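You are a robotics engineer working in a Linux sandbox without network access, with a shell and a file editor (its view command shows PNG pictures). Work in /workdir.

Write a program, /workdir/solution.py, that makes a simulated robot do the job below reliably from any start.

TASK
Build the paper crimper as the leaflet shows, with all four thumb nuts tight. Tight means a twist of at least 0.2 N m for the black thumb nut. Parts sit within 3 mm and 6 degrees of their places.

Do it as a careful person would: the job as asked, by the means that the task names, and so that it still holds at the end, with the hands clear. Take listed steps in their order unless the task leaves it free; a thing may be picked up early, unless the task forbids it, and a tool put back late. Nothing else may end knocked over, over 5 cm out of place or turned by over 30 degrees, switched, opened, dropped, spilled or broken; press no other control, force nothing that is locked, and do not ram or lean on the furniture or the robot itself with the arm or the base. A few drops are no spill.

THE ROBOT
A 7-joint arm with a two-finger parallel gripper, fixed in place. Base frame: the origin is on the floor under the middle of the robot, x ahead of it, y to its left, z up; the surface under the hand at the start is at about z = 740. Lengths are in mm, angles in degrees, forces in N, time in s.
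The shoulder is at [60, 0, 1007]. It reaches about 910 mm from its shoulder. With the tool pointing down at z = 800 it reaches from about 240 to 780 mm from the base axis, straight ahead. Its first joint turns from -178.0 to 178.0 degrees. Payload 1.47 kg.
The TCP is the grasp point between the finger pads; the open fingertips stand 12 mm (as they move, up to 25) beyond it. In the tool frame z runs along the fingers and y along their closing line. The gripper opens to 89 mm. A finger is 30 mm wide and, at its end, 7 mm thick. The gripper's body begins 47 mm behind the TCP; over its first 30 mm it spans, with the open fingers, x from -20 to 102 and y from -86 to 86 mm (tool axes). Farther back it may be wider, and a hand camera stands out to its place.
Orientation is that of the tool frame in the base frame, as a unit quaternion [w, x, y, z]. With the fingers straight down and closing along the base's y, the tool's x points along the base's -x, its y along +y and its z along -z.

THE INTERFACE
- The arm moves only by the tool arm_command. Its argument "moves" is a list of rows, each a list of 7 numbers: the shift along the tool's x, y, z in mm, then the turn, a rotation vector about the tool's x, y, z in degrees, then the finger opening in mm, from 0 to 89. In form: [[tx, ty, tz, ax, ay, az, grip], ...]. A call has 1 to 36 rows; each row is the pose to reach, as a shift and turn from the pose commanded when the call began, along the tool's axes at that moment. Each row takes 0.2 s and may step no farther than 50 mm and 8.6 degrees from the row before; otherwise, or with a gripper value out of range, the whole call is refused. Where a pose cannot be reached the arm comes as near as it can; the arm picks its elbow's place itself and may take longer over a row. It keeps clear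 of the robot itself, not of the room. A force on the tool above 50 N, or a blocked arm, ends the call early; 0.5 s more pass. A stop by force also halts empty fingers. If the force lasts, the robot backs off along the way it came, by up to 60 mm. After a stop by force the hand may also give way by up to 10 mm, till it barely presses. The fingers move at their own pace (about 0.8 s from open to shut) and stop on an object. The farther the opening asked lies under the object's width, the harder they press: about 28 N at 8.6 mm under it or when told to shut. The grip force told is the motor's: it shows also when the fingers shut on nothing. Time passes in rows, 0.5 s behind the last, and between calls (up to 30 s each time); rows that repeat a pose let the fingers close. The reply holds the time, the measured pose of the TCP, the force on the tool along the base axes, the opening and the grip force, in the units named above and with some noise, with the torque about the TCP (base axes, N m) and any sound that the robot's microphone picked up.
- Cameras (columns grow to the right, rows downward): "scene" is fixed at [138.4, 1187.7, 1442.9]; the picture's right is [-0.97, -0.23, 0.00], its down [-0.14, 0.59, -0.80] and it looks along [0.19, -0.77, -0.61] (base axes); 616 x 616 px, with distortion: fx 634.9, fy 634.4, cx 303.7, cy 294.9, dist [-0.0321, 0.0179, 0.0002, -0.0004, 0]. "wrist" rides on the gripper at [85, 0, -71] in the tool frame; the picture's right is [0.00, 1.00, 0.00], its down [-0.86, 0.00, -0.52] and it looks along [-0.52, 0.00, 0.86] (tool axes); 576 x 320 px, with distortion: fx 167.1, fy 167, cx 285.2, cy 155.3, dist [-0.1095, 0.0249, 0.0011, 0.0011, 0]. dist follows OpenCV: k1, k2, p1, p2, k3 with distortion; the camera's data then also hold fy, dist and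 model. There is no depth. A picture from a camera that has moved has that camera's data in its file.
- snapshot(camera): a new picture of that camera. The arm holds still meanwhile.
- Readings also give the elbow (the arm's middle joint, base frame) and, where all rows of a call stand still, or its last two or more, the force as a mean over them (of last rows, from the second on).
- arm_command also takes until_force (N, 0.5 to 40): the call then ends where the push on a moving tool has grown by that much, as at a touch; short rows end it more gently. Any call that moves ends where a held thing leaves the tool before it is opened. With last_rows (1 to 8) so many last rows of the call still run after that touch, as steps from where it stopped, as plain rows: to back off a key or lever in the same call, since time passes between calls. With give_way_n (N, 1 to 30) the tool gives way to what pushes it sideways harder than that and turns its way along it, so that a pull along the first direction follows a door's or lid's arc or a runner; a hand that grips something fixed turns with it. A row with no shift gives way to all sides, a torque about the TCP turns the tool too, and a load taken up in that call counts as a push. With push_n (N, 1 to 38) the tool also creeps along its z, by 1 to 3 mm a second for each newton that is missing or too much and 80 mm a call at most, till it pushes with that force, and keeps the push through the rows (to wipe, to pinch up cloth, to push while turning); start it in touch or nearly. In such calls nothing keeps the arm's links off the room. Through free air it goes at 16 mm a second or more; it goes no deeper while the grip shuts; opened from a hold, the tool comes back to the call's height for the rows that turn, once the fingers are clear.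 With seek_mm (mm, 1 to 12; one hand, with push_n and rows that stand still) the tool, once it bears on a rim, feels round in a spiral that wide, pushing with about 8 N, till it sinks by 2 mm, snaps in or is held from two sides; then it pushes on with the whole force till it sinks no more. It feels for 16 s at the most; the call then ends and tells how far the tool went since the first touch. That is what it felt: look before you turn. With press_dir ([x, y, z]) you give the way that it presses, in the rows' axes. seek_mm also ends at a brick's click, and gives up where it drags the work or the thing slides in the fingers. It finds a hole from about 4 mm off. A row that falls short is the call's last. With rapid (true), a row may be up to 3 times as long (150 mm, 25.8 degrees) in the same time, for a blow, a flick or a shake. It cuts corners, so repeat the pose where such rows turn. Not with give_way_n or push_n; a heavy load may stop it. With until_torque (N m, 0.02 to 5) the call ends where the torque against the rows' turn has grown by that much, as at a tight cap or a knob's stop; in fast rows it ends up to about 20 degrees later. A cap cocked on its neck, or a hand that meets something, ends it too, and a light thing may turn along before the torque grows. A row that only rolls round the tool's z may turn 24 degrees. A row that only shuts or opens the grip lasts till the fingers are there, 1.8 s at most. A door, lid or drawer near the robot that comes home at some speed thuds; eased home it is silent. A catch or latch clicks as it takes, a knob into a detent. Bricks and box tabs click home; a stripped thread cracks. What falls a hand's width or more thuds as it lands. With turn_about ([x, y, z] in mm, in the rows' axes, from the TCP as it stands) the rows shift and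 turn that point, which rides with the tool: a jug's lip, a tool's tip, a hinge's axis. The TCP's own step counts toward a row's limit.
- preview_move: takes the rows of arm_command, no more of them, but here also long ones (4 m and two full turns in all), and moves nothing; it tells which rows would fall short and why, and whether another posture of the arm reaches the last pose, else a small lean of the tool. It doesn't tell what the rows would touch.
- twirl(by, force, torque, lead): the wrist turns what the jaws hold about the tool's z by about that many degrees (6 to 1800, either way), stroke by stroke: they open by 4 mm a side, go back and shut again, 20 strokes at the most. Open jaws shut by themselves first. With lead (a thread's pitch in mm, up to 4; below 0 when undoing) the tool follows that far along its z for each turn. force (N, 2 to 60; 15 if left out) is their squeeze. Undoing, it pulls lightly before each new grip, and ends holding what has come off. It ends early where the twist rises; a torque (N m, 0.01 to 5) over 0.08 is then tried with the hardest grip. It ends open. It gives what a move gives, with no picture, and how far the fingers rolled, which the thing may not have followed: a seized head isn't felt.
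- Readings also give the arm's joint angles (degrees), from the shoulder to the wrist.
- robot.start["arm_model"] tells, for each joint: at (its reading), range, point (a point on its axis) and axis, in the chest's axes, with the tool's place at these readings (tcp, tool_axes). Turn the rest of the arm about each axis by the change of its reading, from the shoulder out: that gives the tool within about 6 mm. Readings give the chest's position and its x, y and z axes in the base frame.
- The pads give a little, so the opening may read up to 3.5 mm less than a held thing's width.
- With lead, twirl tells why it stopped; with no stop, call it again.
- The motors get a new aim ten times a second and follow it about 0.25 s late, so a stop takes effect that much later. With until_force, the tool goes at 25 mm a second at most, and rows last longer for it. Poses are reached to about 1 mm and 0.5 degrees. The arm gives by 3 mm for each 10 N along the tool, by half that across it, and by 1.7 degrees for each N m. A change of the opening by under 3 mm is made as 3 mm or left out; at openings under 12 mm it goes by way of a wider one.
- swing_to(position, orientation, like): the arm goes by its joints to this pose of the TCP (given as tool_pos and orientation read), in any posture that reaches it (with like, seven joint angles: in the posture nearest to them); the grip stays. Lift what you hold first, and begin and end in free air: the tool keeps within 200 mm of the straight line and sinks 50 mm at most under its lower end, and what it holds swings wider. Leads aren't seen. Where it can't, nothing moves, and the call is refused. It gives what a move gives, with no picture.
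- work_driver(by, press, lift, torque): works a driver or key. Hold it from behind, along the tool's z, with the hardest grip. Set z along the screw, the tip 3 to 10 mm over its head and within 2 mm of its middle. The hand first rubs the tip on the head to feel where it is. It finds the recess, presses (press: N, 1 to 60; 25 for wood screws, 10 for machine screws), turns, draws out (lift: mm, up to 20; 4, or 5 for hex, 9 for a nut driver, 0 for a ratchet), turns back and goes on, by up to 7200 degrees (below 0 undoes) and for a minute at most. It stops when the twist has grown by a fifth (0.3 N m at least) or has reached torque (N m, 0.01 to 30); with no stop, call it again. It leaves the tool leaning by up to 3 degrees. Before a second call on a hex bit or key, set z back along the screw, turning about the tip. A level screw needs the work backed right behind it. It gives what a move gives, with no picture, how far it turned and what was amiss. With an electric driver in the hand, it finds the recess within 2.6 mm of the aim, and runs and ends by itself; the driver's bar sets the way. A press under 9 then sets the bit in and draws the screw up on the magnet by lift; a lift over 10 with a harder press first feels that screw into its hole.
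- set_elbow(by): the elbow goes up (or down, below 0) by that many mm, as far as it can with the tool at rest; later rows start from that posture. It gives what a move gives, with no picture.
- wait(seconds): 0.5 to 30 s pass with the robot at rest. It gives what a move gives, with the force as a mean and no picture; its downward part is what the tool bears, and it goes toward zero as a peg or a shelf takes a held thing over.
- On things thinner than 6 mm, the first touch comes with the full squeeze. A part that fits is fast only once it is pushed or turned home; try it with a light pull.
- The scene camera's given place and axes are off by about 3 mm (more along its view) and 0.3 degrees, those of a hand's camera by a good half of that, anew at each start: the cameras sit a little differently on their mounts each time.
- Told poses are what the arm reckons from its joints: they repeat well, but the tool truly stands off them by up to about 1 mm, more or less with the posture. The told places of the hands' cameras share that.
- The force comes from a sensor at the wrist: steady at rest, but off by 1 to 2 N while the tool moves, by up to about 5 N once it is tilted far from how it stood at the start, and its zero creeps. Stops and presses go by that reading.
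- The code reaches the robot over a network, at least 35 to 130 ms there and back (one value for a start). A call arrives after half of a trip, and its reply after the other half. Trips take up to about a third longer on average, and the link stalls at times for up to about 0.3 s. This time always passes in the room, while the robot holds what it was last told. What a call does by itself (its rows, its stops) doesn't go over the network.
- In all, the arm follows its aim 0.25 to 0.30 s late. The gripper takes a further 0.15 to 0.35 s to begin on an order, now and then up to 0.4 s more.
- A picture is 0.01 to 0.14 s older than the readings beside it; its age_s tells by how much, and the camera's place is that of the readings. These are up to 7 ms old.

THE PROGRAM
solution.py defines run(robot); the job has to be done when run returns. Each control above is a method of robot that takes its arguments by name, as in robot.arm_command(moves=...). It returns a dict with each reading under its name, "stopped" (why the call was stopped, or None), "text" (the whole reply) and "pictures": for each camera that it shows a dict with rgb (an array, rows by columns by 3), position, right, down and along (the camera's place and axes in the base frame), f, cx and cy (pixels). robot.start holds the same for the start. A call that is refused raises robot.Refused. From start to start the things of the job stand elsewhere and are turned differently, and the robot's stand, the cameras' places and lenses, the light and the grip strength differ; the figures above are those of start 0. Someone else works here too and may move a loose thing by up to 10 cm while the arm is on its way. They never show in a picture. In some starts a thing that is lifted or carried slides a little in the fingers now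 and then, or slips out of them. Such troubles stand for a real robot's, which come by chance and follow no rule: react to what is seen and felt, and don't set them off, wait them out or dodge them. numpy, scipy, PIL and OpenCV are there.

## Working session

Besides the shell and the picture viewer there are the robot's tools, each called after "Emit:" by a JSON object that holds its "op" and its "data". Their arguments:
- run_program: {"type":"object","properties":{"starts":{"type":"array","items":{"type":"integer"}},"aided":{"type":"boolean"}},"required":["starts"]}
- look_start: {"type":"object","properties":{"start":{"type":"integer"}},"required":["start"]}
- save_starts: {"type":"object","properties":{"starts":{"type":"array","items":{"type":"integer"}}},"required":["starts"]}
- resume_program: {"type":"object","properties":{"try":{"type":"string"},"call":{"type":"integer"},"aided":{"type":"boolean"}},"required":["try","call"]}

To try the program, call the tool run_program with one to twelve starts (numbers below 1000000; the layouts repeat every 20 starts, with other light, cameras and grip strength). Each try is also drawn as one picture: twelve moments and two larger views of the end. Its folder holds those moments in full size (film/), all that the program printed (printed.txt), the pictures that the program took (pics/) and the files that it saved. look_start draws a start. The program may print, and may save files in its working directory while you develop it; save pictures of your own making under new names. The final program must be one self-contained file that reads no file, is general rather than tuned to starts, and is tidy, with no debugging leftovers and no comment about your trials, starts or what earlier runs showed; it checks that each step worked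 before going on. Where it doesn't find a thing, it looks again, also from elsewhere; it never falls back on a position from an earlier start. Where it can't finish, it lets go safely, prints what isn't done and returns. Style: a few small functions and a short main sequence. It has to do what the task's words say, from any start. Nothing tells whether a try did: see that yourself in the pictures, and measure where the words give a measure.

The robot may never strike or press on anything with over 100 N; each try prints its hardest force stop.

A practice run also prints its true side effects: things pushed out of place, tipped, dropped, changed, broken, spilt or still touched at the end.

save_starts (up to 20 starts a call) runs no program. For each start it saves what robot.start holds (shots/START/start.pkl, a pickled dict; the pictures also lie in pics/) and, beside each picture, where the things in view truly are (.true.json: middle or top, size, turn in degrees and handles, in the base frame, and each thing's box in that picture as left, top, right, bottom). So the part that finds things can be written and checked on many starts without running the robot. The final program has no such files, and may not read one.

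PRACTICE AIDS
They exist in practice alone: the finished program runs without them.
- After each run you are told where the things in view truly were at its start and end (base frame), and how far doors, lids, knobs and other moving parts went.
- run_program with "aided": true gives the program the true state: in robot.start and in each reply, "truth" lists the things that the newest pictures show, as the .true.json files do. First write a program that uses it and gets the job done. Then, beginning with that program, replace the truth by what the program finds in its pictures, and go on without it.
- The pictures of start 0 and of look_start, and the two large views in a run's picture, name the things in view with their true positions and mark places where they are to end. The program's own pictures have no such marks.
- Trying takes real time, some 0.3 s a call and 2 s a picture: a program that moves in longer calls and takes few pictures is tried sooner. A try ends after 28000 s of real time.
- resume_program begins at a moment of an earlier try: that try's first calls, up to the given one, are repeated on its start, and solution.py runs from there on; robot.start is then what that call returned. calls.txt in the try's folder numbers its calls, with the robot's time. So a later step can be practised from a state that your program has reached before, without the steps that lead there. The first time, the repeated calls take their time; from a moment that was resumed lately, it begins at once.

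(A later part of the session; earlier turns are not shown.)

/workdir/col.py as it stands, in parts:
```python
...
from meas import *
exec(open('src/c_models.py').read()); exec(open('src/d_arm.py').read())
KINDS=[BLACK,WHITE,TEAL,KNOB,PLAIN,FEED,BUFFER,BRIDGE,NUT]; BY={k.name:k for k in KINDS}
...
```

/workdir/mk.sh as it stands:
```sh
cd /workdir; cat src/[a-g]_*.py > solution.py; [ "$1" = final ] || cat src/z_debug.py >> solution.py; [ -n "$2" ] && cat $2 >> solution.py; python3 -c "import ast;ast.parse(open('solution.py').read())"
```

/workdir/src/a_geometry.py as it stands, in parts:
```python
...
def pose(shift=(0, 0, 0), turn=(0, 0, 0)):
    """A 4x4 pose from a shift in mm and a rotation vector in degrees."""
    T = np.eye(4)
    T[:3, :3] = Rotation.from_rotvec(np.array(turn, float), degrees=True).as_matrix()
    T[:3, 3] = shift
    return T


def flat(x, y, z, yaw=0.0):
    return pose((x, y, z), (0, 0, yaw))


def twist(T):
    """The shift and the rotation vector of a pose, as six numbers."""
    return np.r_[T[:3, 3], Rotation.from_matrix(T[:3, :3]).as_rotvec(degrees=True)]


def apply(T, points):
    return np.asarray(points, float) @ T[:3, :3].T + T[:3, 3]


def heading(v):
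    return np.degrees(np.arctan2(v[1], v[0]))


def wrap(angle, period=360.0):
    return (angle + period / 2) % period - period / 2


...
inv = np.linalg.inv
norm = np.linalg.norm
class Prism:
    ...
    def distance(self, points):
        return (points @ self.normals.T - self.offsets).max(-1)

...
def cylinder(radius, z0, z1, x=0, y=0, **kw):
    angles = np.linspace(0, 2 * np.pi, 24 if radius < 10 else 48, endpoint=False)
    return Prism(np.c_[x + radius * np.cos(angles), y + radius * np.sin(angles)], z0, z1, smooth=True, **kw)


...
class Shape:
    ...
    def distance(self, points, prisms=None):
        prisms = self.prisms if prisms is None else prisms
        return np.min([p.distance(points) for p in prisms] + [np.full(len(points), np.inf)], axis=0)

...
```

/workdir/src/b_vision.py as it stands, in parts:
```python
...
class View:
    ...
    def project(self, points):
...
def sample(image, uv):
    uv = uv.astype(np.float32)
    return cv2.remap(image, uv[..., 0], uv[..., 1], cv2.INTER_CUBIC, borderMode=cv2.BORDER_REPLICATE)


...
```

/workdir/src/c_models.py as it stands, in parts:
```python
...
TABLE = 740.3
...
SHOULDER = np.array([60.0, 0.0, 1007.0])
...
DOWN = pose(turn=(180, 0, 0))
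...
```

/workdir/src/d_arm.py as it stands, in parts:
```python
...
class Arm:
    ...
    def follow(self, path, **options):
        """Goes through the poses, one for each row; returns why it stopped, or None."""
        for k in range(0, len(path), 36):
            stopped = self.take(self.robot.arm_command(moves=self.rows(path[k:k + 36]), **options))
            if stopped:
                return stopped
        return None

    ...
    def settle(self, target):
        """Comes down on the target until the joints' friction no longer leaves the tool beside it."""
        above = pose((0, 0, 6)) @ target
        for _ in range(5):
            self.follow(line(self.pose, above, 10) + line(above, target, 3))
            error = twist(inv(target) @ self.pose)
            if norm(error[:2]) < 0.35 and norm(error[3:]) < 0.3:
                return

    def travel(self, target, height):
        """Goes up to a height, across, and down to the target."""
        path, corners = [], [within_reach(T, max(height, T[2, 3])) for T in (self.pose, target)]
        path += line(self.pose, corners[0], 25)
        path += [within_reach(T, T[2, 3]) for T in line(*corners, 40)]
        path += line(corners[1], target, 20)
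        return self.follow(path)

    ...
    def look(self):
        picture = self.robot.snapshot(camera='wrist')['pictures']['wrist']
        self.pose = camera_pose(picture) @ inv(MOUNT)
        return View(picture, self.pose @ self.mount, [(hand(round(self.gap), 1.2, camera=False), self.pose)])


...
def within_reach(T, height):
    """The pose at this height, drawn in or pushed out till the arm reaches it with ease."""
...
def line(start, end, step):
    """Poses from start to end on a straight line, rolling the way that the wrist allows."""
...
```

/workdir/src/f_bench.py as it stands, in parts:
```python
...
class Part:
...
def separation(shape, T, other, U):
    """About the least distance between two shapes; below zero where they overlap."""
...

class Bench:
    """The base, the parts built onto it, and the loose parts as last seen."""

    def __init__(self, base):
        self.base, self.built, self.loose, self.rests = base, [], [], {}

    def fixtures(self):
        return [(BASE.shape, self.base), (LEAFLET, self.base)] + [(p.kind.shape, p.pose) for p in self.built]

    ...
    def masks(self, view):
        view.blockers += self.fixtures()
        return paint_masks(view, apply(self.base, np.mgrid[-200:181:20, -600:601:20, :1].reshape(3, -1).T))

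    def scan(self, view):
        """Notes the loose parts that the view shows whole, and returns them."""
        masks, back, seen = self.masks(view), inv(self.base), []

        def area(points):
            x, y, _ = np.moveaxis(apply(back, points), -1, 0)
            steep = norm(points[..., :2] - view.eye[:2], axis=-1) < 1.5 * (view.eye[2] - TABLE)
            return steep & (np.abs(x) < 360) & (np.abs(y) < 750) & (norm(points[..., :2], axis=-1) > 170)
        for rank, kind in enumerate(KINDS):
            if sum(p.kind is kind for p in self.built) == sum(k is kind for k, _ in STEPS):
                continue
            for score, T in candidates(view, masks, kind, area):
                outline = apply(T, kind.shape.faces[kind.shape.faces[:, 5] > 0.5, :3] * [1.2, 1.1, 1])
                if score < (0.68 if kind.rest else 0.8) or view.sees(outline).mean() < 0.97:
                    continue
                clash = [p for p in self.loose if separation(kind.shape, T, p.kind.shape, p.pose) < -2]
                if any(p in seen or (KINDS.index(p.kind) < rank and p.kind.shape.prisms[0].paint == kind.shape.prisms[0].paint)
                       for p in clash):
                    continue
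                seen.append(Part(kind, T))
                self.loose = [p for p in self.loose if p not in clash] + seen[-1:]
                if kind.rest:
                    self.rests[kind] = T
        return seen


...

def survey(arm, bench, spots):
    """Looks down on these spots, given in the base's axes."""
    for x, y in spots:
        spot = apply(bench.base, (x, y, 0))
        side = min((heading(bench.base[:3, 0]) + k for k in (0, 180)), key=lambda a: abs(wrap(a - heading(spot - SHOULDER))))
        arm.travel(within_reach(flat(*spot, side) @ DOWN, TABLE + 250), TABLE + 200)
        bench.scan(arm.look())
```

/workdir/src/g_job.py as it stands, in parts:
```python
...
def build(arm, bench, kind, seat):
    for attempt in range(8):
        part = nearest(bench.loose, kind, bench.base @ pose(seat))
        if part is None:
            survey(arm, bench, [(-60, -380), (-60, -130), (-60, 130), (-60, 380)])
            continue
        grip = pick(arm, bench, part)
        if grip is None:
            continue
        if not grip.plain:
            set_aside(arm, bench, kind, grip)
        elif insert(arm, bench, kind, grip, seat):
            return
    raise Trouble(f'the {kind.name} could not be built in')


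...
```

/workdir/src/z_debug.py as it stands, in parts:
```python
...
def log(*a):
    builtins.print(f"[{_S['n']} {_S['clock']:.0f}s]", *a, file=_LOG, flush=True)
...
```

```bash
cd /workdir && cut -c1-220 runs/009_start17/log.txt | head -230
```

```text
[0 0s] > find_base 
[2 0s] < find_base (428.7,247.3,740.3 y0.0 t0.0)
[2 0s] > calibrate  (428.7,247.3,740.3 y0.0 t0.0)
[3 3s]   . arm_c 6 [453.5, 242.0, 954.9] F [0.1, 0.0, 0.3] g 88.9 0.0 j [39, -1, -7, 120, 0, 61, -137] 
[5 7s]   . arm_c 14 [424.1, 224.2, 915.7] F [0.2, 0.3, 0.2] g 88.9 0.1 j [36, -4, -4, 131, 0, 54, -47] 
[7 10s]   . arm_c 14 [404.8, 251.8, 955.7] F [0.2, 0.1, 0.3] g 88.9 0.1 j [32, -7, 4, 127, 0, 60, 47] 
[9 14s]   . arm_c 14 [433.5, 272.4, 914.4] F [0.1, 0.0, 0.7] g 88.9 0.0 j [29, 2, 7, 123, 0, 55, 137] 
[10 14s] < calibrate (430.1,249.7,740.3 y0.0 t0.0)
[10 14s] > survey   [[-60 -380] [-60 -130] [-60 130] [-60 380]]
[11 20s]   . arm_c 16 [369.5, -130.1, 990.6] F [0.4, 0.3, 0.2] g 88.9 0.1 j [26, -37, -40, 138, -24, 73, -1] 
[12 20s]   scan knoler(483,-1) plaler(484,-0) plaler(254,216) cridge(233,266) feeock(436,-162) whiock(348,-153) teaock(246,-124) blaock(405,-9) blanut(391,-87) blanut(289,55) yelfer(319,-65) 2.9s
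[13 26s]   . arm_c 9 [370.4, 120.8, 989.2] F [-0.1, 0.3, 0.7] g 88.9 0.0 j [40, -29, -16, 139, -8, 69, 28] 
[14 26s]   scan knoler(484,1) plaler(483,-1) plaler(253,235) cridge(232,267) feeock(435,-161) whiock(347,-152) teaock(293,567) teaock(245,-121) blaock(405,-6) blaock(363,578) blanut(391,-86) blanut(289,58) yelfer(421,502
[15 30s]   . arm_c 9 [370.9, 379.8, 989.8] F [0.0, -0.1, 0.2] g 88.9 0.0 j [49, 4, 2, 109, 0, 68, 51] 
[16 30s]   scan plaler(484,501) plaler(252,295) cridge(234,267) feeock(405,681) teaock(294,569) blaock(406,-4) blaock(362,580) blaock(164,242) blanut(288,60) blanut(360,440) blanut(390,-86) yelfer(320,-62) yelfer(300,454
[17 36s]   . arm_c 8 [356.9, 601.2, 989.3] F [0.3, 0.1, 0.6] g 88.9 0.0 j [62, 47, 3, 44, -2, 89, 64] 
[18 36s]   scan plaler(485,500) plaler(251,312) cridge(233,265) feeock(406,683) teaock(293,572) blaock(365,583) blaock(427,895) blanut(359,442) yelfer(299,457) yelfer(421,503) 3.0s
[18 36s] < survey None
[18 36s] > build   black side block [0 -68 14.00]
[18 36s] > pick   black side block(406.1,-3.7,740.3 y63.2 t0.0)
[19 45s]   . arm_c 21 [405.2, -4.3, 839.0] F [0.1, 0.3, 0.8] g 34.6 0.0 j [30, -13, -32, 152, -11, 39, -55] 
[20 45s]   scan knoler(482,1) plaler(484,0) blaock(404,-7) blanut(289,57) yelfer(601,-45) 1.2s
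[20 45s]   fit black side block  [ 0.28  0.42 -0.   -0.   -0.   -0.02] q=0.95
[21 48s]   . arm_c 3 [403.9, -7.3, 812.3] F [0.1, 0.5, 0.8] g 34.6 0.1 j [31, -8, -33, 154, -9, 33, -58] 
[22 48s]   fit black side block  [ 0.32 -0.28 -0.   -0.    0.    0.08] q=0.98
[23 50s]   . arm_c 8 [404.8, -5.7, 782.8] F [0.0, 0.5, 0.3] g 34.6 0.1 j [33, -1, -34, 154, -2, 27, -63] 
[24 51s]   . arm_c 2 [404.3, -6.6, 782.8] F [0.1, 0.3, 0.6] g 22.0 25.6 j [32, -2, -34, 155, -1, 27, -64] 
[25 51s]   fit black side block held [-0.51  0.01  0.39 -0.02 -0.38  0.05] q=0.88
[26 53s]   . arm_c 5 [404.9, -6.4, 817.5] F [0.0, 0.4, -0.1] g 22.0 25.4 j [31, -9, -33, 153, -8, 34, -59] 
[26 53s] < pick grip(0.6,0.0,42.9 y0.0 t0.8) w22 l0 True
[26 53s] > insert   black side block grip(0.6,0.0,42.9 y0.0 t0.8) w22 l0 True [0 -68 14.00]
[27 57s]   . arm_c 16 [430.6, 182.6, 919.2] F [0.0, 0.2, -0.1] g 22.0 26.0 j [31, -8, -4, 134, -1, 53, 27] 
[28 57s]   fit black side block held [-0.18 -0.02  0.12 -0.01 -0.09 -0.01] q=0.93
[28 57s]   fit base  [ 0.    0.14  0.35 -0.    0.01 -0.01] q=0.90
[28 57s] P   base off [ 0.    0.14  0.35 -0.    0.01 -0.01] 0.9
[29 59s]   . arm_c 3 [431.4, 181.4, 918.3] F [0.5, 0.2, -0.4] g 22.0 26.0 j [31, -8, -4, 134, -1, 53, 28] 
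[30 60s]   . arm_c 3 [430.5, 182.4, 919.5] F [-0.1, 0.3, -0.2] g 22.0 26.1 j [31, -8, -4, 134, -1, 53, 27] 
[31 61s]   . arm_c 3 [431.2, 181.1, 919.0] F [0.2, 0.0, -0.4] g 22.0 26.0 j [30, -8, -4, 134, -1, 53, 27] 
[32 62s]   . arm_c 3 [430.3, 181.5, 918.6] F [0.3, 0.1, 0.0] g 22.0 26.4 j [30, -8, -4, 134, -1, 53, 27] 
[33 64s]   . arm_c 3 [431.4, 182.3, 918.9] F [0.4, 0.2, -0.4] g 22.0 26.1 j [30, -8, -4, 134, -1, 54, 27] 
[34 66s]   . arm_c 9 [431.2, 182.1, 910.2] F [0.1, 0.3, -0.5] g 22.0 26.3 j [30, -7, -4, 134, -1, 52, 27] 
[34 66s] P entry -4.6 None
[35 71s]   . arm_c 20 [431.2, 182.3, 832.3] F [-0.1, 0.2, -0.1] g 22.0 26.4 j [30, 2, -4, 140, 0, 38, 26] 
[36 72s]   . arm_c 5 [431.4, 181.9, 828.4] F [-0.1, 0.2, -0.5] g 22.0 25.9 j [30, 2, -4, 140, 0, 38, 26] 
[36 72s] P seat 31.1 30.5 None
[37 72s]   fit black side block held [-0.01 -0.01  0.09 -0.   -0.5  -0.02] q=0.55
[38 74s]   . arm_c 2 [431.3, 182.0, 827.4] F [0.0, 0.1, 0.3] g 30.8 0.1 j [30, 3, -4, 140, 0, 37, 26] 
[39 76s]   . arm_c 7 [431.3, 182.2, 906.2] F [0.0, 0.5, 0.1] g 30.8 0.1 j [30, -6, -3, 135, -1, 51, 27] 
[39 76s] < insert True
[39 76s] < build None
[39 76s] > build   black side block [0 68 14.00]
[39 76s] > pick   black side block(365.1,582.7,740.3 y15.8 t0.0)
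[40 80s]   . arm_c 16 [363.7, 582.2, 837.0] F [0.0, 0.0, 0.7] g 33.4 0.1 j [57, 45, 9, 74, -7, 62, 50] 
[41 80s]   scan feeock(406,683) blaock(362,581) blanut(358,441) yelfer(420,504) 1.1s
[41 80s]   fit black side block  [ 0.56  0.31 -0.   -0.   -0.    1.77] q=0.97
[42 83s]   . arm_c 3 [363.2, 581.9, 812.4] F [-0.1, 0.1, 0.4] g 33.4 0.0 j [56, 46, 9, 75, -8, 59, 49] 
[43 83s]   fit black side block  [-0.45  0.23 -0.    0.   -0.    0.08] q=0.93
[44 85s]   . arm_c 8 [362.1, 582.0, 782.6] F [0.0, 0.1, 0.4] g 33.4 0.0 j [56, 49, 9, 76, -8, 56, 49] 
[45 86s]   . arm_c 2 [362.1, 582.0, 782.8] F [-0.1, 0.1, 0.4] g 22.0 27.4 j [56, 49, 9, 76, -8, 56, 49] 
[46 86s]   fit black side block held [ 0.3   0.04  0.14  0.01 -0.3  -0.03] q=0.92
[47 88s]   . arm_c 5 [362.5, 582.4, 818.2] F [0.1, 0.2, -0.6] g 22.0 27.3 j [56, 46, 9, 74, -7, 60, 49] 
[47 88s] < pick grip(-0.2,0.0,42.6 y-0.0 t0.2) w22 l0 True
[47 88s] > insert   black side block grip(-0.2,0.0,42.6 y-0.0 t0.2) w22 l0 True [0 68 14.00]
[48 92s]   . arm_c 15 [429.0, 318.2, 919.8] F [0.1, 0.2, -0.2] g 22.0 28.0 j [38, 6, 3, 118, 0, 56, 41] 
[49 92s]   fit black side block held [-0.12 -0.01  0.13  0.   -0.06  0.01] q=0.92
[49 92s]   fit base  [ 0.42 -0.17  0.32  0.    0.   -0.05] q=0.91
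[49 92s] P   base off [ 0.42 -0.17  0.32  0.    0.   -0.05] 0.91
[50 93s]   . arm_c 3 [430.1, 317.5, 918.5] F [0.3, 0.2, 0.0] g 22.0 27.7 j [38, 6, 3, 118, 0, 56, 40] 
[51 96s]   . arm_c 8 [429.9, 317.5, 910.8] F [-0.1, 0.0, 0.0] g 22.0 28.0 j [38, 7, 3, 118, 0, 55, 40] 
[51 96s] P entry -3.8 None
[52 100s]   . arm_c 20 [430.2, 317.9, 831.8] F [0.2, -0.4, -0.3] g 22.0 27.7 j [38, 14, 3, 123, 0, 43, 41] 
[53 102s]   . arm_c 5 [430.0, 317.5, 827.6] F [-0.2, 0.3, -0.2] g 22.0 28.2 j [38, 15, 3, 123, -1, 42, 41] 
[53 102s] P seat 30.5 30.7 None
[54 102s]   fit black side block held [-0.15  0.01  0.08  0.02 -0.11  0.05] q=0.54
[55 103s]   . arm_c 2 [430.6, 317.4, 827.8] F [0.0, 0.2, 0.3] g 30.4 0.2 j [38, 15, 3, 123, -1, 42, 41] 
[56 106s]   . arm_c 7 [430.3, 317.5, 906.7] F [0.0, 0.2, 0.1] g 30.8 0.0 j [37, 7, 3, 118, 0, 54, 41] 
[56 106s] < insert True
[56 106s] < build None
[56 106s] > build   knob roller [0 0 40.00]
[56 106s] > pick   knob roller(482.3,1.1,765.3 y0.0 t0.0)
[57 110s]   . arm_c 17 [482.6, 1.2, 838.4] F [0.0, 0.3, 0.2] g 41.4 0.1 j [18, 3, -18, 137, 1, 40, -91] 
[58 110s]   scan knoler(484,3) blanut(290,57) yelfer(600,-45) yelfer(318,-63) 0.8s
[58 110s]   fit knob roller  [-0.27 -2.48 -0.    0.    0.   -0.13] q=0.85
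[59 112s]   . arm_c 3 [484.0, 0.2, 811.6] F [0.3, 0.0, 0.2] g 41.4 0.0 j [18, 7, -18, 138, 3, 36, -92] 
[60 112s]   fit knob roller  [ 0.25 -0.58  0.    0.    0.    0.07] q=0.82
[61 115s]   . arm_c 8 [485.2, 0.3, 782.0] F [0.2, 0.2, 0.3] g 41.4 0.0 j [22, 12, -22, 138, 8, 31, -96] 
[62 116s]   . arm_c 2 [485.1, 0.3, 782.0] F [-0.5, 0.1, 0.8] g 29.6 26.4 j [22, 12, -22, 138, 8, 31, -96] 
[63 116s]   fit knob roller held [ 0.16  0.13 -0.28  0.    0.05  0.19] q=0.77
[64 118s]   . arm_c 5 [485.5, 0.4, 816.9] F [0.2, 0.2, -2.1] g 29.6 26.6 j [23, 7, -23, 137, 4, 36, -93] 
[64 118s] < pick grip(-0.1,0.4,16.4 y90.2 t0.2) w30 l0 True
[64 118s] > insert   knob roller grip(-0.1,0.4,16.4 y90.2 t0.2) w30 l0 True [0 0 40.00]
[65 121s]   . arm_c 13 [430.0, 250.1, 907.8] F [-0.1, 0.1, -2.3] g 29.6 26.2 j [36, 0, -2, 127, 0, 53, -56] 
[66 121s]   fit knob roller held [ 0.07 -0.04 -0.14 -0.    0.05  0.01] q=0.85
[66 121s]   fit base  [ 0.18  0.05  0.03  0.    0.   -0.06] q=0.86
[66 121s] P   base off [ 0.18  0.05  0.03  0.    0.   -0.06] 0.86
[67 123s]   . arm_c 3 [430.2, 250.1, 906.4] F [-0.1, 0.1, -2.3] g 29.6 26.4 j [36, 0, -2, 128, 0, 53, -56] 
[68 124s]   . arm_c 3 [430.2, 250.6, 906.0] F [0.0, 0.1, -2.3] g 29.6 26.3 j [36, 0, -2, 128, 0, 53, -55] 
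[69 126s]   . arm_c 3 [430.0, 249.7, 906.2] F [-0.1, -0.2, -1.9] g 29.6 26.4 j [36, 0, -2, 127, 0, 53, -57] 
[70 127s]   . arm_c 3 [430.4, 250.7, 905.9] F [0.0, 0.2, -2.2] g 29.6 26.1 j [36, 0, -2, 128, 0, 52, -56] 
[71 128s]   . arm_c 3 [429.9, 249.7, 906.2] F [0.1, -0.3, -2.1] g 29.6 26.6 j [36, 0, -2, 128, 0, 52, -56] 
[72 132s]   . arm_c 19 [429.3, 249.3, 813.7] F [0.3, -0.1, -2.3] g 29.6 26.1 j [35, 10, -1, 133, 0, 37, -56] 
[73 134s]   . arm_c 3 [430.2, 250.3, 807.5] F [-0.2, 0.0, -2.1] g 29.6 26.6 j [35, 11, -1, 133, 0, 36, -56] 
[74 136s]   . arm_c 8 [430.2, 250.3, 800.0] F [0.0, 0.1, -2.0] g 29.6 26.4 j [35, 12, -1, 133, 0, 35, -56] 
[74 136s] P entry -3.6 None
[75 138s]   . arm_c 7 [430.5, 250.1, 796.5] F [0.2, 0.4, -1.9] g 29.6 26.3 j [35, 12, -1, 133, 0, 34, -56] stopped in row 7: the force on the tool changed by as much as was asked; 
[75 138s] P seat -0.1 0 stopped in row 7: the force on the tool changed by as much as was asked; the commanded pose now lies on the row's line, as far along as the tool got
[76 138s]   fit knob roller held [ 0.5  -0.01 -0.21  0.    0.05 -0.01] q=0.79
[77 140s]   . arm_c 2 [430.6, 250.2, 796.5] F [0.0, 0.4, 0.4] g 39.1 0.1 j [35, 12, -1, 133, 0, 34, -56] 
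[78 142s]   . arm_c 10 [429.9, 250.5, 906.7] F [0.0, 0.0, 0.4] g 39.1 0.1 j [35, 0, 0, 128, 0, 53, -56] 
[78 142s] < insert True
[78 142s] < build None
[78 142s] > build   white side block [0 -68 40.00]
[78 142s] > pick   white side block(347.0,-152.0,740.3 y127.5 t0.0)
[79 148s]   . arm_c 23 [348.4, -152.3, 843.2] F [0.6, 0.2, 0.5] g 33.8 0.0 j [-10, -16, -18, 156, -8, 40, 30] 
[80 148s]   scan feeock(435,-162) whiock(347,-153) blanut(390,-90) 0.4s
[80 148s]   fit white side block  [-0.49 -0.55 -0.   -0.    0.    0.37] q=0.91
[81 150s]   . arm_c 3 [348.7, -153.7, 817.4] F [-0.1, -0.1, 0.2] g 33.8 0.1 j [-10, -12, -19, 157, -7, 34, 29] 
[82 150s]   fit white side block  [ 0.02  0.15 -0.    0.    0.   -0.02] q=0.91
[83 152s]   . arm_c 8 [347.6, -152.7, 786.9] F [0.0, 0.1, 0.4] g 33.8 0.1 j [-9, -6, -19, 158, -5, 27, 28] 
[84 154s]   . arm_c 2 [347.6, -152.8, 787.0] F [-0.2, -0.1, 0.5] g 22.0 27.0 j [-9, -6, -19, 158, -5, 27, 28] 
[85 154s]   fit white side block held [ 0.63  0.06  0.05 -0.01 -0.16 -0.01] q=0.86
[86 155s]   . arm_c 5 [348.3, -152.7, 822.5] F [-0.2, 0.1, -0.2] g 22.0 27.1 j [-10, -13, -18, 157, -8, 36, 30] 
[86 155s] < pick grip(0.9,-0.1,46.7 y180.0 t0.4) w22 l0 True
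[86 155s] > insert   white side block grip(0.9,-0.1,46.7 y180.0 t0.4) w22 l0 True [0 -68 40.00]
[87 159s]   . arm_c 17 [428.5, 181.9, 924.7] F [0.0, 0.1, -0.4] g 22.0 26.8 j [18, -9, 8, 134, 2, 54, 25] 
[88 159s]   fit white side block held [-0.16  0.01  0.15  0.   -0.03 -0.1 ] q=0.89
[88 159s]   fit base  [ 0.21 -0.01 -0.07  0.   -0.   -0.16] q=0.82
[88 159s] P   base off [ 0.21 -0.01 -0.07  0.   -0.   -0.16] 0.82
[89 161s]   . arm_c 3 [430.0, 181.6, 923.0] F [0.2, 0.1, -0.6] g 22.0 26.7 j [17, -8, 9, 133, 1, 55, 26] 
[90 162s]   . arm_c 3 [429.0, 181.9, 922.3] F [-0.1, 0.2, -0.3] g 22.0 27.2 j [18, -8, 9, 134, 2, 54, 25] 
[91 164s]   . arm_c 8 [428.6, 181.9, 914.5] F [0.0, -0.1, -0.4] g 22.0 27.1 j [18, -8, 9, 135, 1, 53, 25] 
[91 164s] P entry -4.2 None
[92 169s]   . arm_c 21 [428.9, 181.5, 831.9] F [-0.1, 0.2, -0.3] g 22.0 26.8 j [17, 2, 9, 140, 0, 38, 27] 
[93 171s]   . arm_c 5 [428.9, 181.6, 828.0] F [0.3, 0.0, -0.6] g 22.0 26.5 j [17, 2, 9, 140, -1, 37, 27] 
[93 171s] P seat 0.8 0.6 None
[94 171s]   fit white side block held [ 0.02  0.03  0.01  0.03 -0.46 -0.  ] q=0.65
[95 172s]   . arm_c 2 [428.9, 181.6, 828.1] F [0.2, -0.1, 0.1] g 30.8 0.1 j [17, 2, 9, 140, -1, 37, 27] 
[96 174s]   . arm_c 7 [428.8, 181.9, 906.4] F [0.3, 0.2, 0.1] g 30.8 0.1 j [17, -7, 9, 135, 1, 51, 25] 
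[96 174s] < insert True
[96 174s] < build None
[96 174s] > build   white side block [0 68 40.00]
[96 174s] > pick   white side block(347.0,-152.0,740.3 y127.5 t0.0)
[97 178s]   . arm_c 14 [346.5, -151.5, 842.0] F [-0.1, 0.1, 0.3] g 33.4 0.0 j [-12, -17, -16, 156, -7, 40, 30] 
[98 178s]   scan feeock(434,-162) blanut(390,-89) 0.3s
[98 178s] < pick None
[98 178s] > pick   white side block(347.6,-153.4,740.3 y127.5 t0.0)
[99 178s]   scan feeock(434,-163) blanut(389,-89) 0.3s
[99 178s] < pick None
[99 178s] > survey   [[-60 -380] [-60 -130] [-60 130] [-60 380]]
[100 182s]   . arm_c 12 [371.6, -130.4, 989.8] F [-0.1, 0.0, 0.2] g 33.4 0.1 j [1, -28, -20, 138, -10, 70, -14] 
[101 182s]   scan plaler(253,216) cridge(233,267) feeock(436,-163) teaock(245,-122) blanut(391,-88) blanut(289,56) yelfer(319,-63) 0.7s
[102 185s]   . arm_c 9 [370.4, 120.6, 989.0] F [0.1, -0.1, 0.1] g 33.4 0.1 j [13, -28, 7, 140, 3, 68, 18] 
[103 185s]   scan feeock(435,-161) teaock(293,567) teaock(245,-121) blanut(390,-86) blanut(288,58) yelfer(320,-64) yelfer(298,452) yelfer(420,502) 1.0s
[104 189s]   . arm_c 9 [370.4, 380.1, 990.5] F [0.2, 0.0, 0.3] g 33.4 0.0 j [23, 4, 28, 109, -2, 68, 52] 
[105 189s]   scan plaler(485,499) feeock(405,681) teaock(295,569) blanut(289,59) blanut(391,-85) blanut(361,439) yelfer(321,-62) yelfer(299,454) yelfer(421,502) 0.9s
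[106 192s]   . arm_c 8 [356.4, 601.6, 989.7] F [-0.1, 0.0, 0.3] g 33.4 0.1 j [53, 49, 26, 44, -20, 90, 71] 
[107 192s]   scan plaler(487,499) plaler(253,311) cridge(234,265) feeock(407,683) teaock(294,571) blanut(358,442) yelfer(298,456) yelfer(422,502) 1.3s
[107 192s] < survey None
[107 192s] > survey   [[-60 -380] [-60 -130] [-60 130] [-60 380]]
[108 198s]   . arm_c 21 [370.9, -131.3, 990.8] F [0.1, 0.0, -0.1] g 33.4 0.1 j [-1, -29, -19, 138, -10, 69, -14] 
[109 198s]   scan plaler(252,215) cridge(234,266) feeock(435,-162) teaock(244,-123) blanut(288,55) blanut(390,-89) yelfer(318,-64) 1.0s
[110 202s]   . arm_c 9 [369.1, 120.9, 989.5] F [-0.1, -0.2, 0.1] g 33.4 0.1 j [14, -28, 6, 139, 3, 69, 18] 
[111 202s]   scan feeock(435,-161) teaock(293,569) teaock(245,-121) blanut(390,-86) blanut(288,58) yelfer(420,502) yelfer(298,452) yelfer(320,-62) 1.2s
[112 205s]   . arm_c 9 [369.4, 380.0, 989.4] F [-0.1, 0.2, 0.6] g 33.4 0.0 j [24, 4, 28, 109, -2, 68, 52] 
[113 205s]   scan plaler(486,500) feeock(406,679) teaock(294,568) blanut(359,440) blanut(391,-86) blanut(289,60) yelfer(319,-61) yelfer(421,503) yelfer(299,453) 1.2s
[114 209s]   . arm_c 8 [357.3, 600.9, 990.7] F [0.2, -0.2, 0.6] g 33.4 0.1 j [53, 49, 26, 44, -20, 90, 71] 
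[115 209s]   scan plaler(485,499) plaler(251,309) cridge(233,262) feeock(406,682) teaock(293,571) blanut(359,441) yelfer(421,502) yelfer(299,454) 0.9s
[115 209s] < survey None
[115 209s] > survey   [[-60 -380] [-60 -130] [-60 130] [-60 380]]
[116 215s]   . arm_c 21 [371.4, -130.6, 990.8] F [0.2, 0.0, 0.3] g 33.4 0.0 j [0, -29, -19, 138, -10, 69, -14] 
[117 215s]   scan plaler(253,215) cridge(234,265) feeock(435,-161) teaock(245,-123) blanut(390,-88) blanut(288,56) yelfer(318,-64) 1.0s
[118 218s]   . arm_c 9 [369.3, 121.0, 990.6] F [-0.2, -0.4, 0.2] g 33.4 0.1 j [13, -28, 7, 139, 4, 69, 18] 
[119 218s]   scan feeock(436,-160) teaock(294,568) teaock(244,-120) blanut(391,-86) blanut(289,58) yelfer(319,-63) yelfer(297,453) yelfer(421,501) 1.2s
[120 222s]   . arm_c 9 [370.7, 380.0, 989.6] F [-0.1, 0.2, 0.1] g 33.4 0.0 j [22, 4, 29, 109, -2, 68, 52] 
[121 222s]   scan plaler(485,500) feeock(405,680) teaock(295,568) blanut(391,-85) blanut(359,441) blanut(289,61) yelfer(321,-61) yelfer(301,453) yelfer(421,503) 1.2s
[122 226s]   . arm_c 8 [356.3, 600.8, 989.9] F [0.0, -0.1, 0.2] g 33.4 0.1 j [52, 49, 27, 45, -20, 90, 71] 
[123 226s]   scan plaler(486,500) plaler(252,310) cridge(234,266) feeock(406,682) teaock(294,570) blanut(358,441) yelfer(298,455) yelfer(422,503) 1.4s
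[123 226s] < survey None
[123 226s] > survey   [[-60 -380] [-60 -130] [-60 130] [-60 380]]
[124 232s]   . arm_c 21 [372.4, -130.6, 992.6] F [-0.1, 0.0, 0.0] g 33.4 0.0 j [-1, -28, -18, 138, -9, 69, -14] 
[125 232s]   scan plaler(252,217) cridge(234,266) feeock(434,-161) teaock(244,-123) blanut(390,-89) blanut(288,55) yelfer(318,-64) 1.0s
[126 236s]   . arm_c 9 [369.4, 120.9, 989.4] F [0.0, -0.2, -0.3] g 33.4 0.0 j [12, -28, 8, 140, 4, 69, 18] 
[127 236s]   scan feeock(435,-162) teaock(293,568) teaock(243,-120) blanut(391,-85) blanut(289,59) blanut(357,439) yelfer(421,503) yelfer(319,-63) yelfer(299,451) 1.3s
[128 239s]   . arm_c 9 [369.9, 380.1, 989.6] F [0.2, -0.2, 0.0] g 33.4 0.0 j [21, 4, 30, 109, -2, 68, 52] 
[129 239s]   scan plaler(486,500) feeock(405,679) teaock(294,568) blanut(390,-86) blanut(288,60) blanut(358,440) yelfer(320,-61) yelfer(420,503) yelfer(300,453) 1.1s
[130 243s]   . arm_c 8 [355.5, 601.0, 989.9] F [-0.1, 0.2, 0.0] g 33.4 0.1 j [52, 49, 28, 44, -21, 90, 71] 
[131 243s]   scan plaler(486,500) plaler(252,312) cridge(234,267) feeock(407,683) teaock(294,572) blanut(358,442) yelfer(298,456) yelfer(422,502) 1.3s
[131 243s] < survey None
[131 243s] > survey   [[-60 -380] [-60 -130] [-60 130] [-60 380]]
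[132 249s]   . arm_c 21 [371.9, -130.8, 988.9] F [0.1, -0.2, 0.4] g 33.4 0.1 j [-2, -28, -18, 139, -9, 68, -15] 
[133 249s]   scan plaler(254,215) cridge(235,267) feeock(436,-161) teaock(246,-123) blanut(391,-88) blanut(287,56) yelfer(319,-64) 1.0s
[134 253s]   . arm_c 9 [369.7, 121.0, 990.4] F [0.1, -0.2, 0.0] g 33.4 0.0 j [11, -28, 9, 140, 5, 69, 17] 
[135 253s]   scan feeock(436,-161) teaock(294,568) teaock(244,-120) blanut(389,-86) blanut(289,58) yelfer(421,503) yelfer(319,-63) yelfer(299,451) 1.2s
[136 256s]   . arm_c 9 [370.3, 379.8, 989.7] F [0.0, 0.4, 0.0] g 33.4 0.0 j [20, 4, 31, 109, -2, 68, 52] 
[137 256s]   scan plaler(484,499) feeock(405,681) teaock(294,567) blanut(288,60) blanut(360,440) blanut(392,-84) yelfer(320,-62) yelfer(298,454) yelfer(420,502) 1.1s
[138 260s]   . arm_c 8 [356.3, 600.9, 989.1] F [0.0, -0.3, 0.4] g 33.4 0.0 j [52, 50, 28, 44, -21, 91, 71] 
[139 260s]   scan plaler(487,499) plaler(251,311) cridge(233,266) feeock(407,683) teaock(295,571) blanut(359,442) yelfer(299,456) yelfer(421,502) 1.2s
[139 260s] < survey None
[139 260s] > survey   [[-60 -380] [-60 -130] [-60 130] [-60 380]]
[140 266s]   . arm_c 21 [370.1, -130.4, 990.6] F [-0.1, -0.1, -0.2] g 33.4 0.2 j [-3, -28, -17, 138, -9, 69, -15] 
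[141 266s]   scan plaler(254,216) cridge(233,265) feeock(434,-162) teaock(244,-122) blanut(389,-88) blanut(287,56) yelfer(319,-65) 1.0s
[142 270s]   . arm_c 9 [370.7, 120.5, 990.7] F [0.3, -0.3, 0.2] g 33.4 0.1 j [10, -28, 9, 139, 4, 69, 17] 
[143 270s]   scan feeock(435,-160) teaock(294,566) teaock(244,-120) blanut(390,-85) blanut(288,59) yelfer(320,-63) yelfer(298,451) yelfer(420,501) 0.8s
[144 273s]   . arm_c 9 [370.4, 379.5, 990.2] F [0.1, 0.1, 0.2] g 33.4 0.1 j [20, 4, 32, 110, -2, 67, 52] 
[145 273s]   scan plaler(485,500) feeock(406,680) teaock(293,568) blanut(391,-85) blanut(359,439) blanut(289,59) yelfer(319,-63) yelfer(299,453) yelfer(421,503) 1.1s
[146 277s]   . arm_c 8 [356.7, 601.3, 991.0] F [0.2, -0.1, 0.3] g 33.4 0.0 j [52, 50, 29, 43, -22, 91, 71] 
[147 277s]   scan plaler(485,499) plaler(251,311) cridge(235,265) feeock(406,683) teaock(293,571) blanut(359,442) yelfer(299,456) yelfer(421,502) 1.2s
[147 277s] < survey None
[147 277s] Traceback (most recent call last):
  File "solution.py", line 890, in run
    try: _run(_Robot(robot))
         ~~~~^^^^^^^^^^^^^^^
  File "solution.py", line 838, in run
    build(arm, bench, kind, seat)
    ~~~~~^^^^^^^^^^^^^^^^^^^^^^^^
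  File "solution.py", line 873, in g
    log('>', f.__name__, *[_fmt(x) for x in a]); out = f(*a, **k); log('<', f.__name__, _fmt(out)); return out
                                                       ~^^^^^^^^^
  File "solution.py", line 830, in build
    raise Trouble(f'the {kind.name} could not be built in')
<run_path>.Trouble: the white side block could not be built in

[147 277s] mount [ 0.24  0.28  0.04  0.02 -0.08 -0.03] [0.34 0.19 0.22 0.06 0.07 0.05] real 300
```

View /workdir/runs/009_start17/film.png

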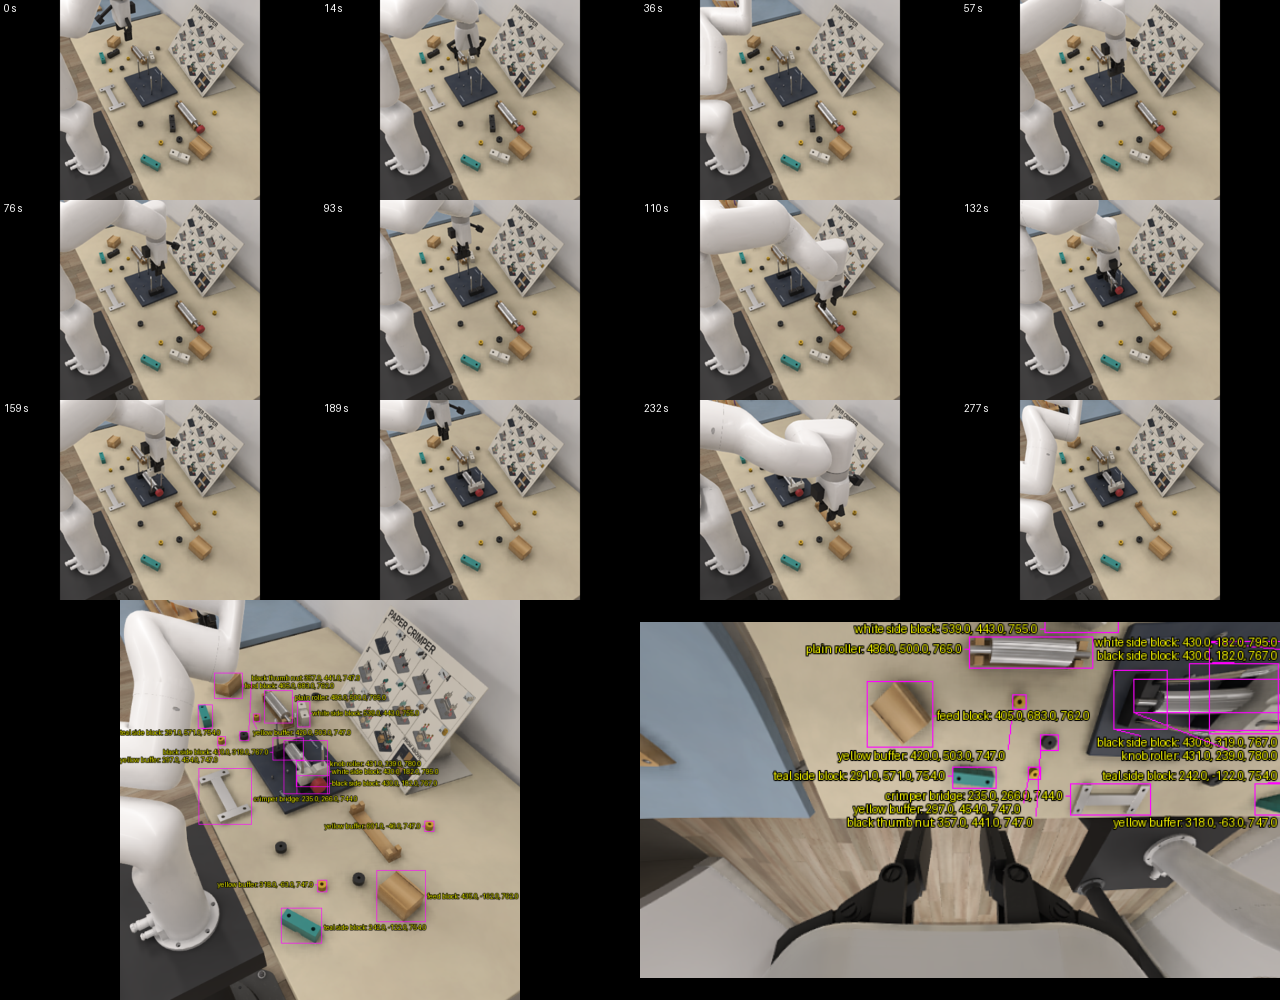

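```bash
cd /workdir && cat > ed.py <<'E'
def sub(f,a,b,n=1):
    f='src/'+f; s=open(f).read(); assert a in s,(f,a); assert n==0 or s.count(a)==n,(f,a,s.count(a)); open(f,'w').write(s.replace(a,b))
def between(f,a,b,new):
    f='src/'+f; s=open(f).read(); i=s.index(a); j=s.index(b,i+1) if b else len(s); open(f,'w').write(s[:i]+new+s[j:])
E
python3 - <<'E'
from ed import *
sub('f_bench.py','''class Bench:''','''def overlap(a, b):
    """Whether two loose parts would take up the same piece of the table."""
    shares = []
    for first, second in ((a, b), (b, a)):
        points = apply(first.pose, first.kind.shape.faces[::5, :3])
        points[:, 2] = apply(second.pose, second.kind.shape.faces[:, :3].mean(0))[2]
        shares.append((second.kind.shape.distance(apply(inv(second.pose), points)) < 0.5).mean())
    return max(shares) > 0.12


class Bench:''')
sub('f_bench.py','''                clash = [p for p in self.loose if separation(kind.shape, T, p.kind.shape, p.pose) < -2]
''','''                round_it = apply(T, cylinder(kind.shape.radius + 12, 0, 1).edges[::4, :3]) * [1, 1, 0] + [0, 0, TABLE]
                if sample(masks['table'], view.project(round_it)[None]).mean() < 0.35:
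                    continue
                clash = [p for p in self.loose if overlap(p, Part(kind, T))]
''')
between('f_bench.py','def survey','', '''def survey(arm, bench, round_=0):
    """Looks over the table beside the base, from other places in each round."""
    for y in np.array([-380, -130, 130, 380]) + (0, 70, -70)[round_ % 3]:
        spot = apply(bench.base, (-60 + 30 * (round_ % 2), y, 0))
        side = min((heading(bench.base[:3, 0]) + k for k in (0, 180)), key=lambda a: abs(wrap(a - heading(spot - SHOULDER))))
        for lean in (0, 30):
            arm.travel(within_reach(flat(*spot, side) @ pose(turn=(0, -lean, 0)) @ DOWN, TABLE + 240), TABLE + 200)
            bench.scan(arm.look())


''')
sub('g_job.py',"survey(arm, bench, [(-60, -380), (-60, -130), (-60, 130), (-60, 380)])\n            continue","survey(arm, bench, attempt + 1)\n            continue")
sub('g_job.py',"survey(arm, bench, [(-60, -380), (-60, -130), (-60, 130), (-60, 380)])","survey(arm, bench)")
sub('g_job.py',"for attempt in range(8):","for attempt in range(5):")
sub('d_arm.py','''        for _ in range(5):
            self.follow(line(self.pose, above, 10) + line(above, target, 3))
            error = twist(inv(target) @ self.pose)
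            if norm(error[:2]) < 0.35 and''','''        for attempt in range(5):
            self.follow(line(self.pose, above, 10) + line(above, target, 3) + [target] * 2)
            error = twist(inv(target) @ self.pose)
            if norm(error[:2]) < 0.35 + 0.1 * attempt and''')
E
cat > lg.sh <<'E'
#!/bin/bash
# usage: lg.sh RUN [from-call] [to-call] [all]  : compact log
d=$(ls -d /workdir/runs/$1*| head -1)
awk -v a=${2:-0} -v b=${3:-99999} '{n=substr($1,2)+0; if ($0 !~ /^\[/ || (n>=a && n<=b)) print}' $d/log.txt | if [ -n "$4" ]; then cat; else grep -v '   \. \|  scan\|  fit\|> build\|< build\|base off'; fi | sed 's/the commanded pose now lies on the row.s line, as far along as the tool got//; s/the force on the tool changed by as much as was asked/touch/; s/  */ /g; s/ side block//g' | cut -c1-${W:-230}
E
chmod +x lg.sh; bash mk.sh
```

```text
(no output)
```

Emit:
{"op": "run_program", "data": {"starts": [17]}}

```text
start 17: the program ran to its end; ended at 745 s after 414 calls; force stops 0; side effects: none; picture: runs/010_start17/film.png
truly, at the start (base frame, mm): black side block middle [362.0, 582.0, 753.0], turned 108.0 degrees; black side block middle [404.0, -7.0, 753.0], turned 153.0 degrees; white side block middle [539.0, 443.0, 755.0], turned 163.0 degrees; white side block middle [348.0, -153.0, 755.0], turned 38.0 degrees; teal side block middle [291.0, 571.0, 754.0], turned 172.0 degrees; teal side block middle [242.0, -122.0, 754.0], turned 31.0 degrees; knob roller middle [484.0, -11.0, 765.0], turned -90.0 degrees; plain roller middle [486.0, 500.0, 765.0], turned -90.0 degrees; crimper bridge middle [235.0, 266.0, 744.0], turned -90.0 degrees; yellow buffer middle [420.0, 503.0, 747.0], turned 158.0 degrees; yellow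 buffer middle [297.0, 454.0, 747.0], turned 8.0 degrees; yellow buffer middle [318.0, -63.0, 747.0], turned 58.0 degrees; yellow buffer middle [601.0, -46.0, 747.0], turned 61.0 degrees; feed block middle [405.0, 683.0, 762.0], turned 126.0 degrees; feed block middle [435.0, -162.0, 762.0], turned 13.0 degrees; black thumb nut middle [357.0, 441.0, 747.0], turned 168.0 degrees
truly, at the end (base frame, mm): black side block middle [430.0, 318.0, 767.0], turned 90.0 degrees; black side block middle [430.0, 183.0, 767.0], turned 90.0 degrees; white side block middle [431.0, 183.0, 795.0], turned 90.0 degrees; white side block middle [430.0, 317.0, 795.0], turned 90.0 degrees; teal side block middle [431.0, 182.0, 825.0], turned 90.0 degrees; teal side block middle [431.0, 318.0, 825.0], turned 90.0 degrees; knob roller middle [430.0, 240.0, 780.0], turned -90.0 degrees; plain roller middle [430.0, 250.0, 811.0], turned -90.0 degrees; crimper bridge middle [235.0, 266.0, 744.0], turned -90.0 degrees; yellow buffer middle [456.0, 319.0, 846.0], turned 160.0 degrees; yellow buffer middle [404.0, 318.0, 846.0], turned 7.0 degrees; yellow buffer middle [404.0, 182.0, 846.0], turned 52.0 degrees; yellow buffer middle [456.0, 183.0, 866.0], turned 67.0 degrees; feed block middle [376.0, 250.0, 776.0], turned 90.0 degrees; feed block middle [484.0, 249.0, 776.0], turned 90.0 degrees; black thumb nut middle [357.0, 441.0, 747.0], turned 168.0 degrees
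EXC Trouble('the crimper bridge could not be built in')
```

```bash
cd /workdir && ./lg.sh 010 100 | grep -v "^  \|^Trace" | cut -c1-150; ./lg.sh 010 0 9999 all | grep -n "fit crimper\|pick crimper" | head
```

```text
[102 202s] < pick grip(-0.1,0.1,47.8 y-0.1 t0.3) w22 l0 True
[102 202s] > insert white grip(-0.1,0.1,47.8 y-0.1 t0.3) w22 l0 True [0 -68 40.00]
[110 217s] P entry -4.3 None
[114 237s] P seat -0.3 0 None
[117 241s] < insert True
[117 241s] > pick white(347.8,-153.5,740.3 y127.5 t0.0)
[125 252s] < pick grip(0.2,-0.3,46.6 y-179.9 t0.0) w22 l0 True
[125 252s] > insert white grip(0.2,-0.3,46.6 y-179.9 t0.0) w22 l0 True [0 68 40.00]
[133 268s] P entry -4.0 None
[137 287s] P seat 0.9 1.0 None
[140 290s] < insert True
[140 290s] > pick plain roller(251.9,310.4,765.3 y0.0 t0.0)
[142 294s] < pick None
[142 294s] > pick plain roller(486.7,499.2,765.3 y0.0 t0.0)
[150 306s] < pick grip(-0.3,0.3,16.9 y90.2 t0.0) w30 l0 True
[150 306s] > insert plain roller grip(-0.3,0.3,16.9 y90.2 t0.0) w30 l0 True [0 0 71.00]
[162 328s] P entry -3.7 None
[163 330s] P seat -0.2 0 stopped in row 7: touch; 
[166 334s] < insert True
[166 334s] > pick teal(243.2,-118.7,740.3 y123.1 t0.0)
[174 348s] < pick grip(0.7,-0.2,36.7 y-180.0 t9.7) w22 l10 False
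[174 348s] > set_aside teal grip(0.7,-0.2,36.7 y-180.0 t9.7) w22 l10 False
[178 358s] < set_aside None
[178 358s] > pick teal(292.6,571.4,740.3 y84.6 t0.0)
[186 372s] < pick grip(0.7,0.1,44.5 y0.2 t0.5) w22 l0 True
[186 372s] > insert teal grip(0.7,0.1,44.5 y0.2 t0.5) w22 l0 True [0 -68 71.00]
[192 384s] P entry -4.5 None
[195 398s] P seat -0.7 0 stopped in row 14: touch; 
[198 401s] < insert True
[198 401s] > pick teal(354.7,-250.2,740.3 y114.4 t0.0)
[206 412s] < pick grip(-0.3,-0.2,44.3 y-179.9 t0.4) w22 l0 True
[206 412s] > insert teal grip(-0.3,-0.2,44.3 y-179.9 t0.4) w22 l0 True [0 68 71.00]
[214 428s] P entry -4.2 None
[216 433s] P seat -0.4 0 None
[219 437s] < insert True
[219 437s] > pick feed block(434.0,-162.9,740.3 y104.1 t0.0)
[227 449s] < pick grip(0.6,-0.3,44.0 y179.9 t0.6) w52 l0 True
[227 449s] > insert feed block grip(0.6,-0.3,44.0 y179.9 t0.6) w52 l0 True [55 0 14.00]
[237 471s] P entry -4.1 None
[239 474s] P seat 0.6 0 stopped in row 7: touch; 
[242 478s] < insert True
[242 478s] > pick feed block(405.2,681.7,740.3 y36.7 t0.0)
[250 489s] < pick grip(1.4,0.3,37.5 y-0.0 t19.7) w52 l20 False
[250 489s] > set_aside feed block grip(1.4,0.3,37.5 y-0.0 t19.7) w52 l20 False
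[254 499s] < set_aside None
[254 499s] > pick feed block(330.2,599.8,740.3 y38.6 t0.0)
[262 509s] < pick grip(-0.2,0.1,44.4 y0.1 t0.5) w52 l0 True
[262 509s] > insert feed block grip(-0.2,0.1,44.4 y0.1 t0.5) w52 l0 True [-55 0 14.00]
[274 534s] P entry -4.5 None
[276 537s] P seat 0.1 0 stopped in row 8: touch; 
[279 541s] < insert True
[279 541s] > pick yellow buffer(317.9,-64.5,740.3 y0.0 t0.0)
[287 552s] < pick grip(0.9,-0.1,28.3 y-15.0 t1.0) w18 l0 True
[287 552s] > insert yellow buffer grip(0.9,-0.1,28.3 y-15.0 t1.0) w18 l0 True [-26 -68 99.00]
[294 565s] P entry -3.5 None
[296 569s] P seat 0.0 0 stopped in row 7: touch; 
[299 572s] < insert True
[299 572s] > pick yellow buffer(601.1,-46.3,740.3 y0.0 t0.0)
[307 582s] < pick grip(0.4,0.2,28.1 y-0.0 t0.8) w18 l0 True
[307 582s] > insert yellow buffer grip(0.4,0.2,28.1 y-0.0 t0.8) w18 l0 True [26 -68 99.00]
[315 596s] P entry -3.5 None
[317 600s] P seat 19.5 0 stopped in row 5: touch; 
[320 602s] < insert True
[320 602s] > pick yellow buffer(296.2,455.5,740.3 y0.0 t0.0)
[328 613s] < pick grip(0.1,0.5,28.2 y60.0 t1.3) w18 l0 True
[328 613s] > insert yellow buffer grip(0.1,0.5,28.2 y60.0 t1.3) w18 l0 True [-26 68 99.00]
[336 627s] P entry -3.6 None
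[338 631s] P seat 0.2 0 stopped in row 7: touch; 
[341 634s] < insert True
[341 634s] > pick yellow buffer(420.8,502.1,740.3 y0.0 t0.0)
[349 644s] < pick grip(0.2,0.7,28.4 y60.0 t0.5) w18 l0 True
[349 644s] > insert yellow buffer grip(0.2,0.7,28.4 y60.0 t0.5) w18 l0 True [26 68 99.00]
[357 658s] P entry -3.7 None
[359 662s] P seat -0.2 0 stopped in row 7: touch; 
[362 665s] < insert True
[362 665s] > survey 1
[378 686s] < survey None
[378 686s] > pick crimper bridge(232.1,265.3,740.3 y0.0 t0.0)
[380 693s] < pick None
[380 693s] > survey 3
[396 716s] < survey None
[396 716s] > pick crimper bridge(233.4,266.4,740.3 y0.0 t0.0)
[398 722s] < pick None
[398 722s] > survey 5
[414 745s] < survey None
[414 745s] Traceback (most recent call last):
 File "solution.py", line 904, in run
 try: _run(_Robot(robot))
 ~~~~^^^^^^^^^^^^^^^
 File "solution.py", line 852, in run
 build(arm, bench, kind, seat)
 ~~~~~^^^^^^^^^^^^^^^^^^^^^^^^
 File "solution.py", line 887, in g
 log('>', f.__name__, *[_fmt(x) for x in a]); out = f(*a, **k); log('<', f.__name__, _fmt(out)); return out
 ~^^^^^^^^^
 File "solution.py", line 844, in build
 raise Trouble(f'the {kind.name} could not be built in')
<run_path>.Trouble: the crimper bridge could not be built in

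[414 745s] mount [ 0.18 0.29 0.15 0.02 -0.07 -0.02] [0.35 0.21 0.21 0.07 0.06 0.05] real 800
550:[378 686s] > pick crimper bridge(232.1,265.3,740.3 y0.0 t0.0)
572:[396 716s] > pick crimper bridge(233.4,266.4,740.3 y0.0 t0.0)
```

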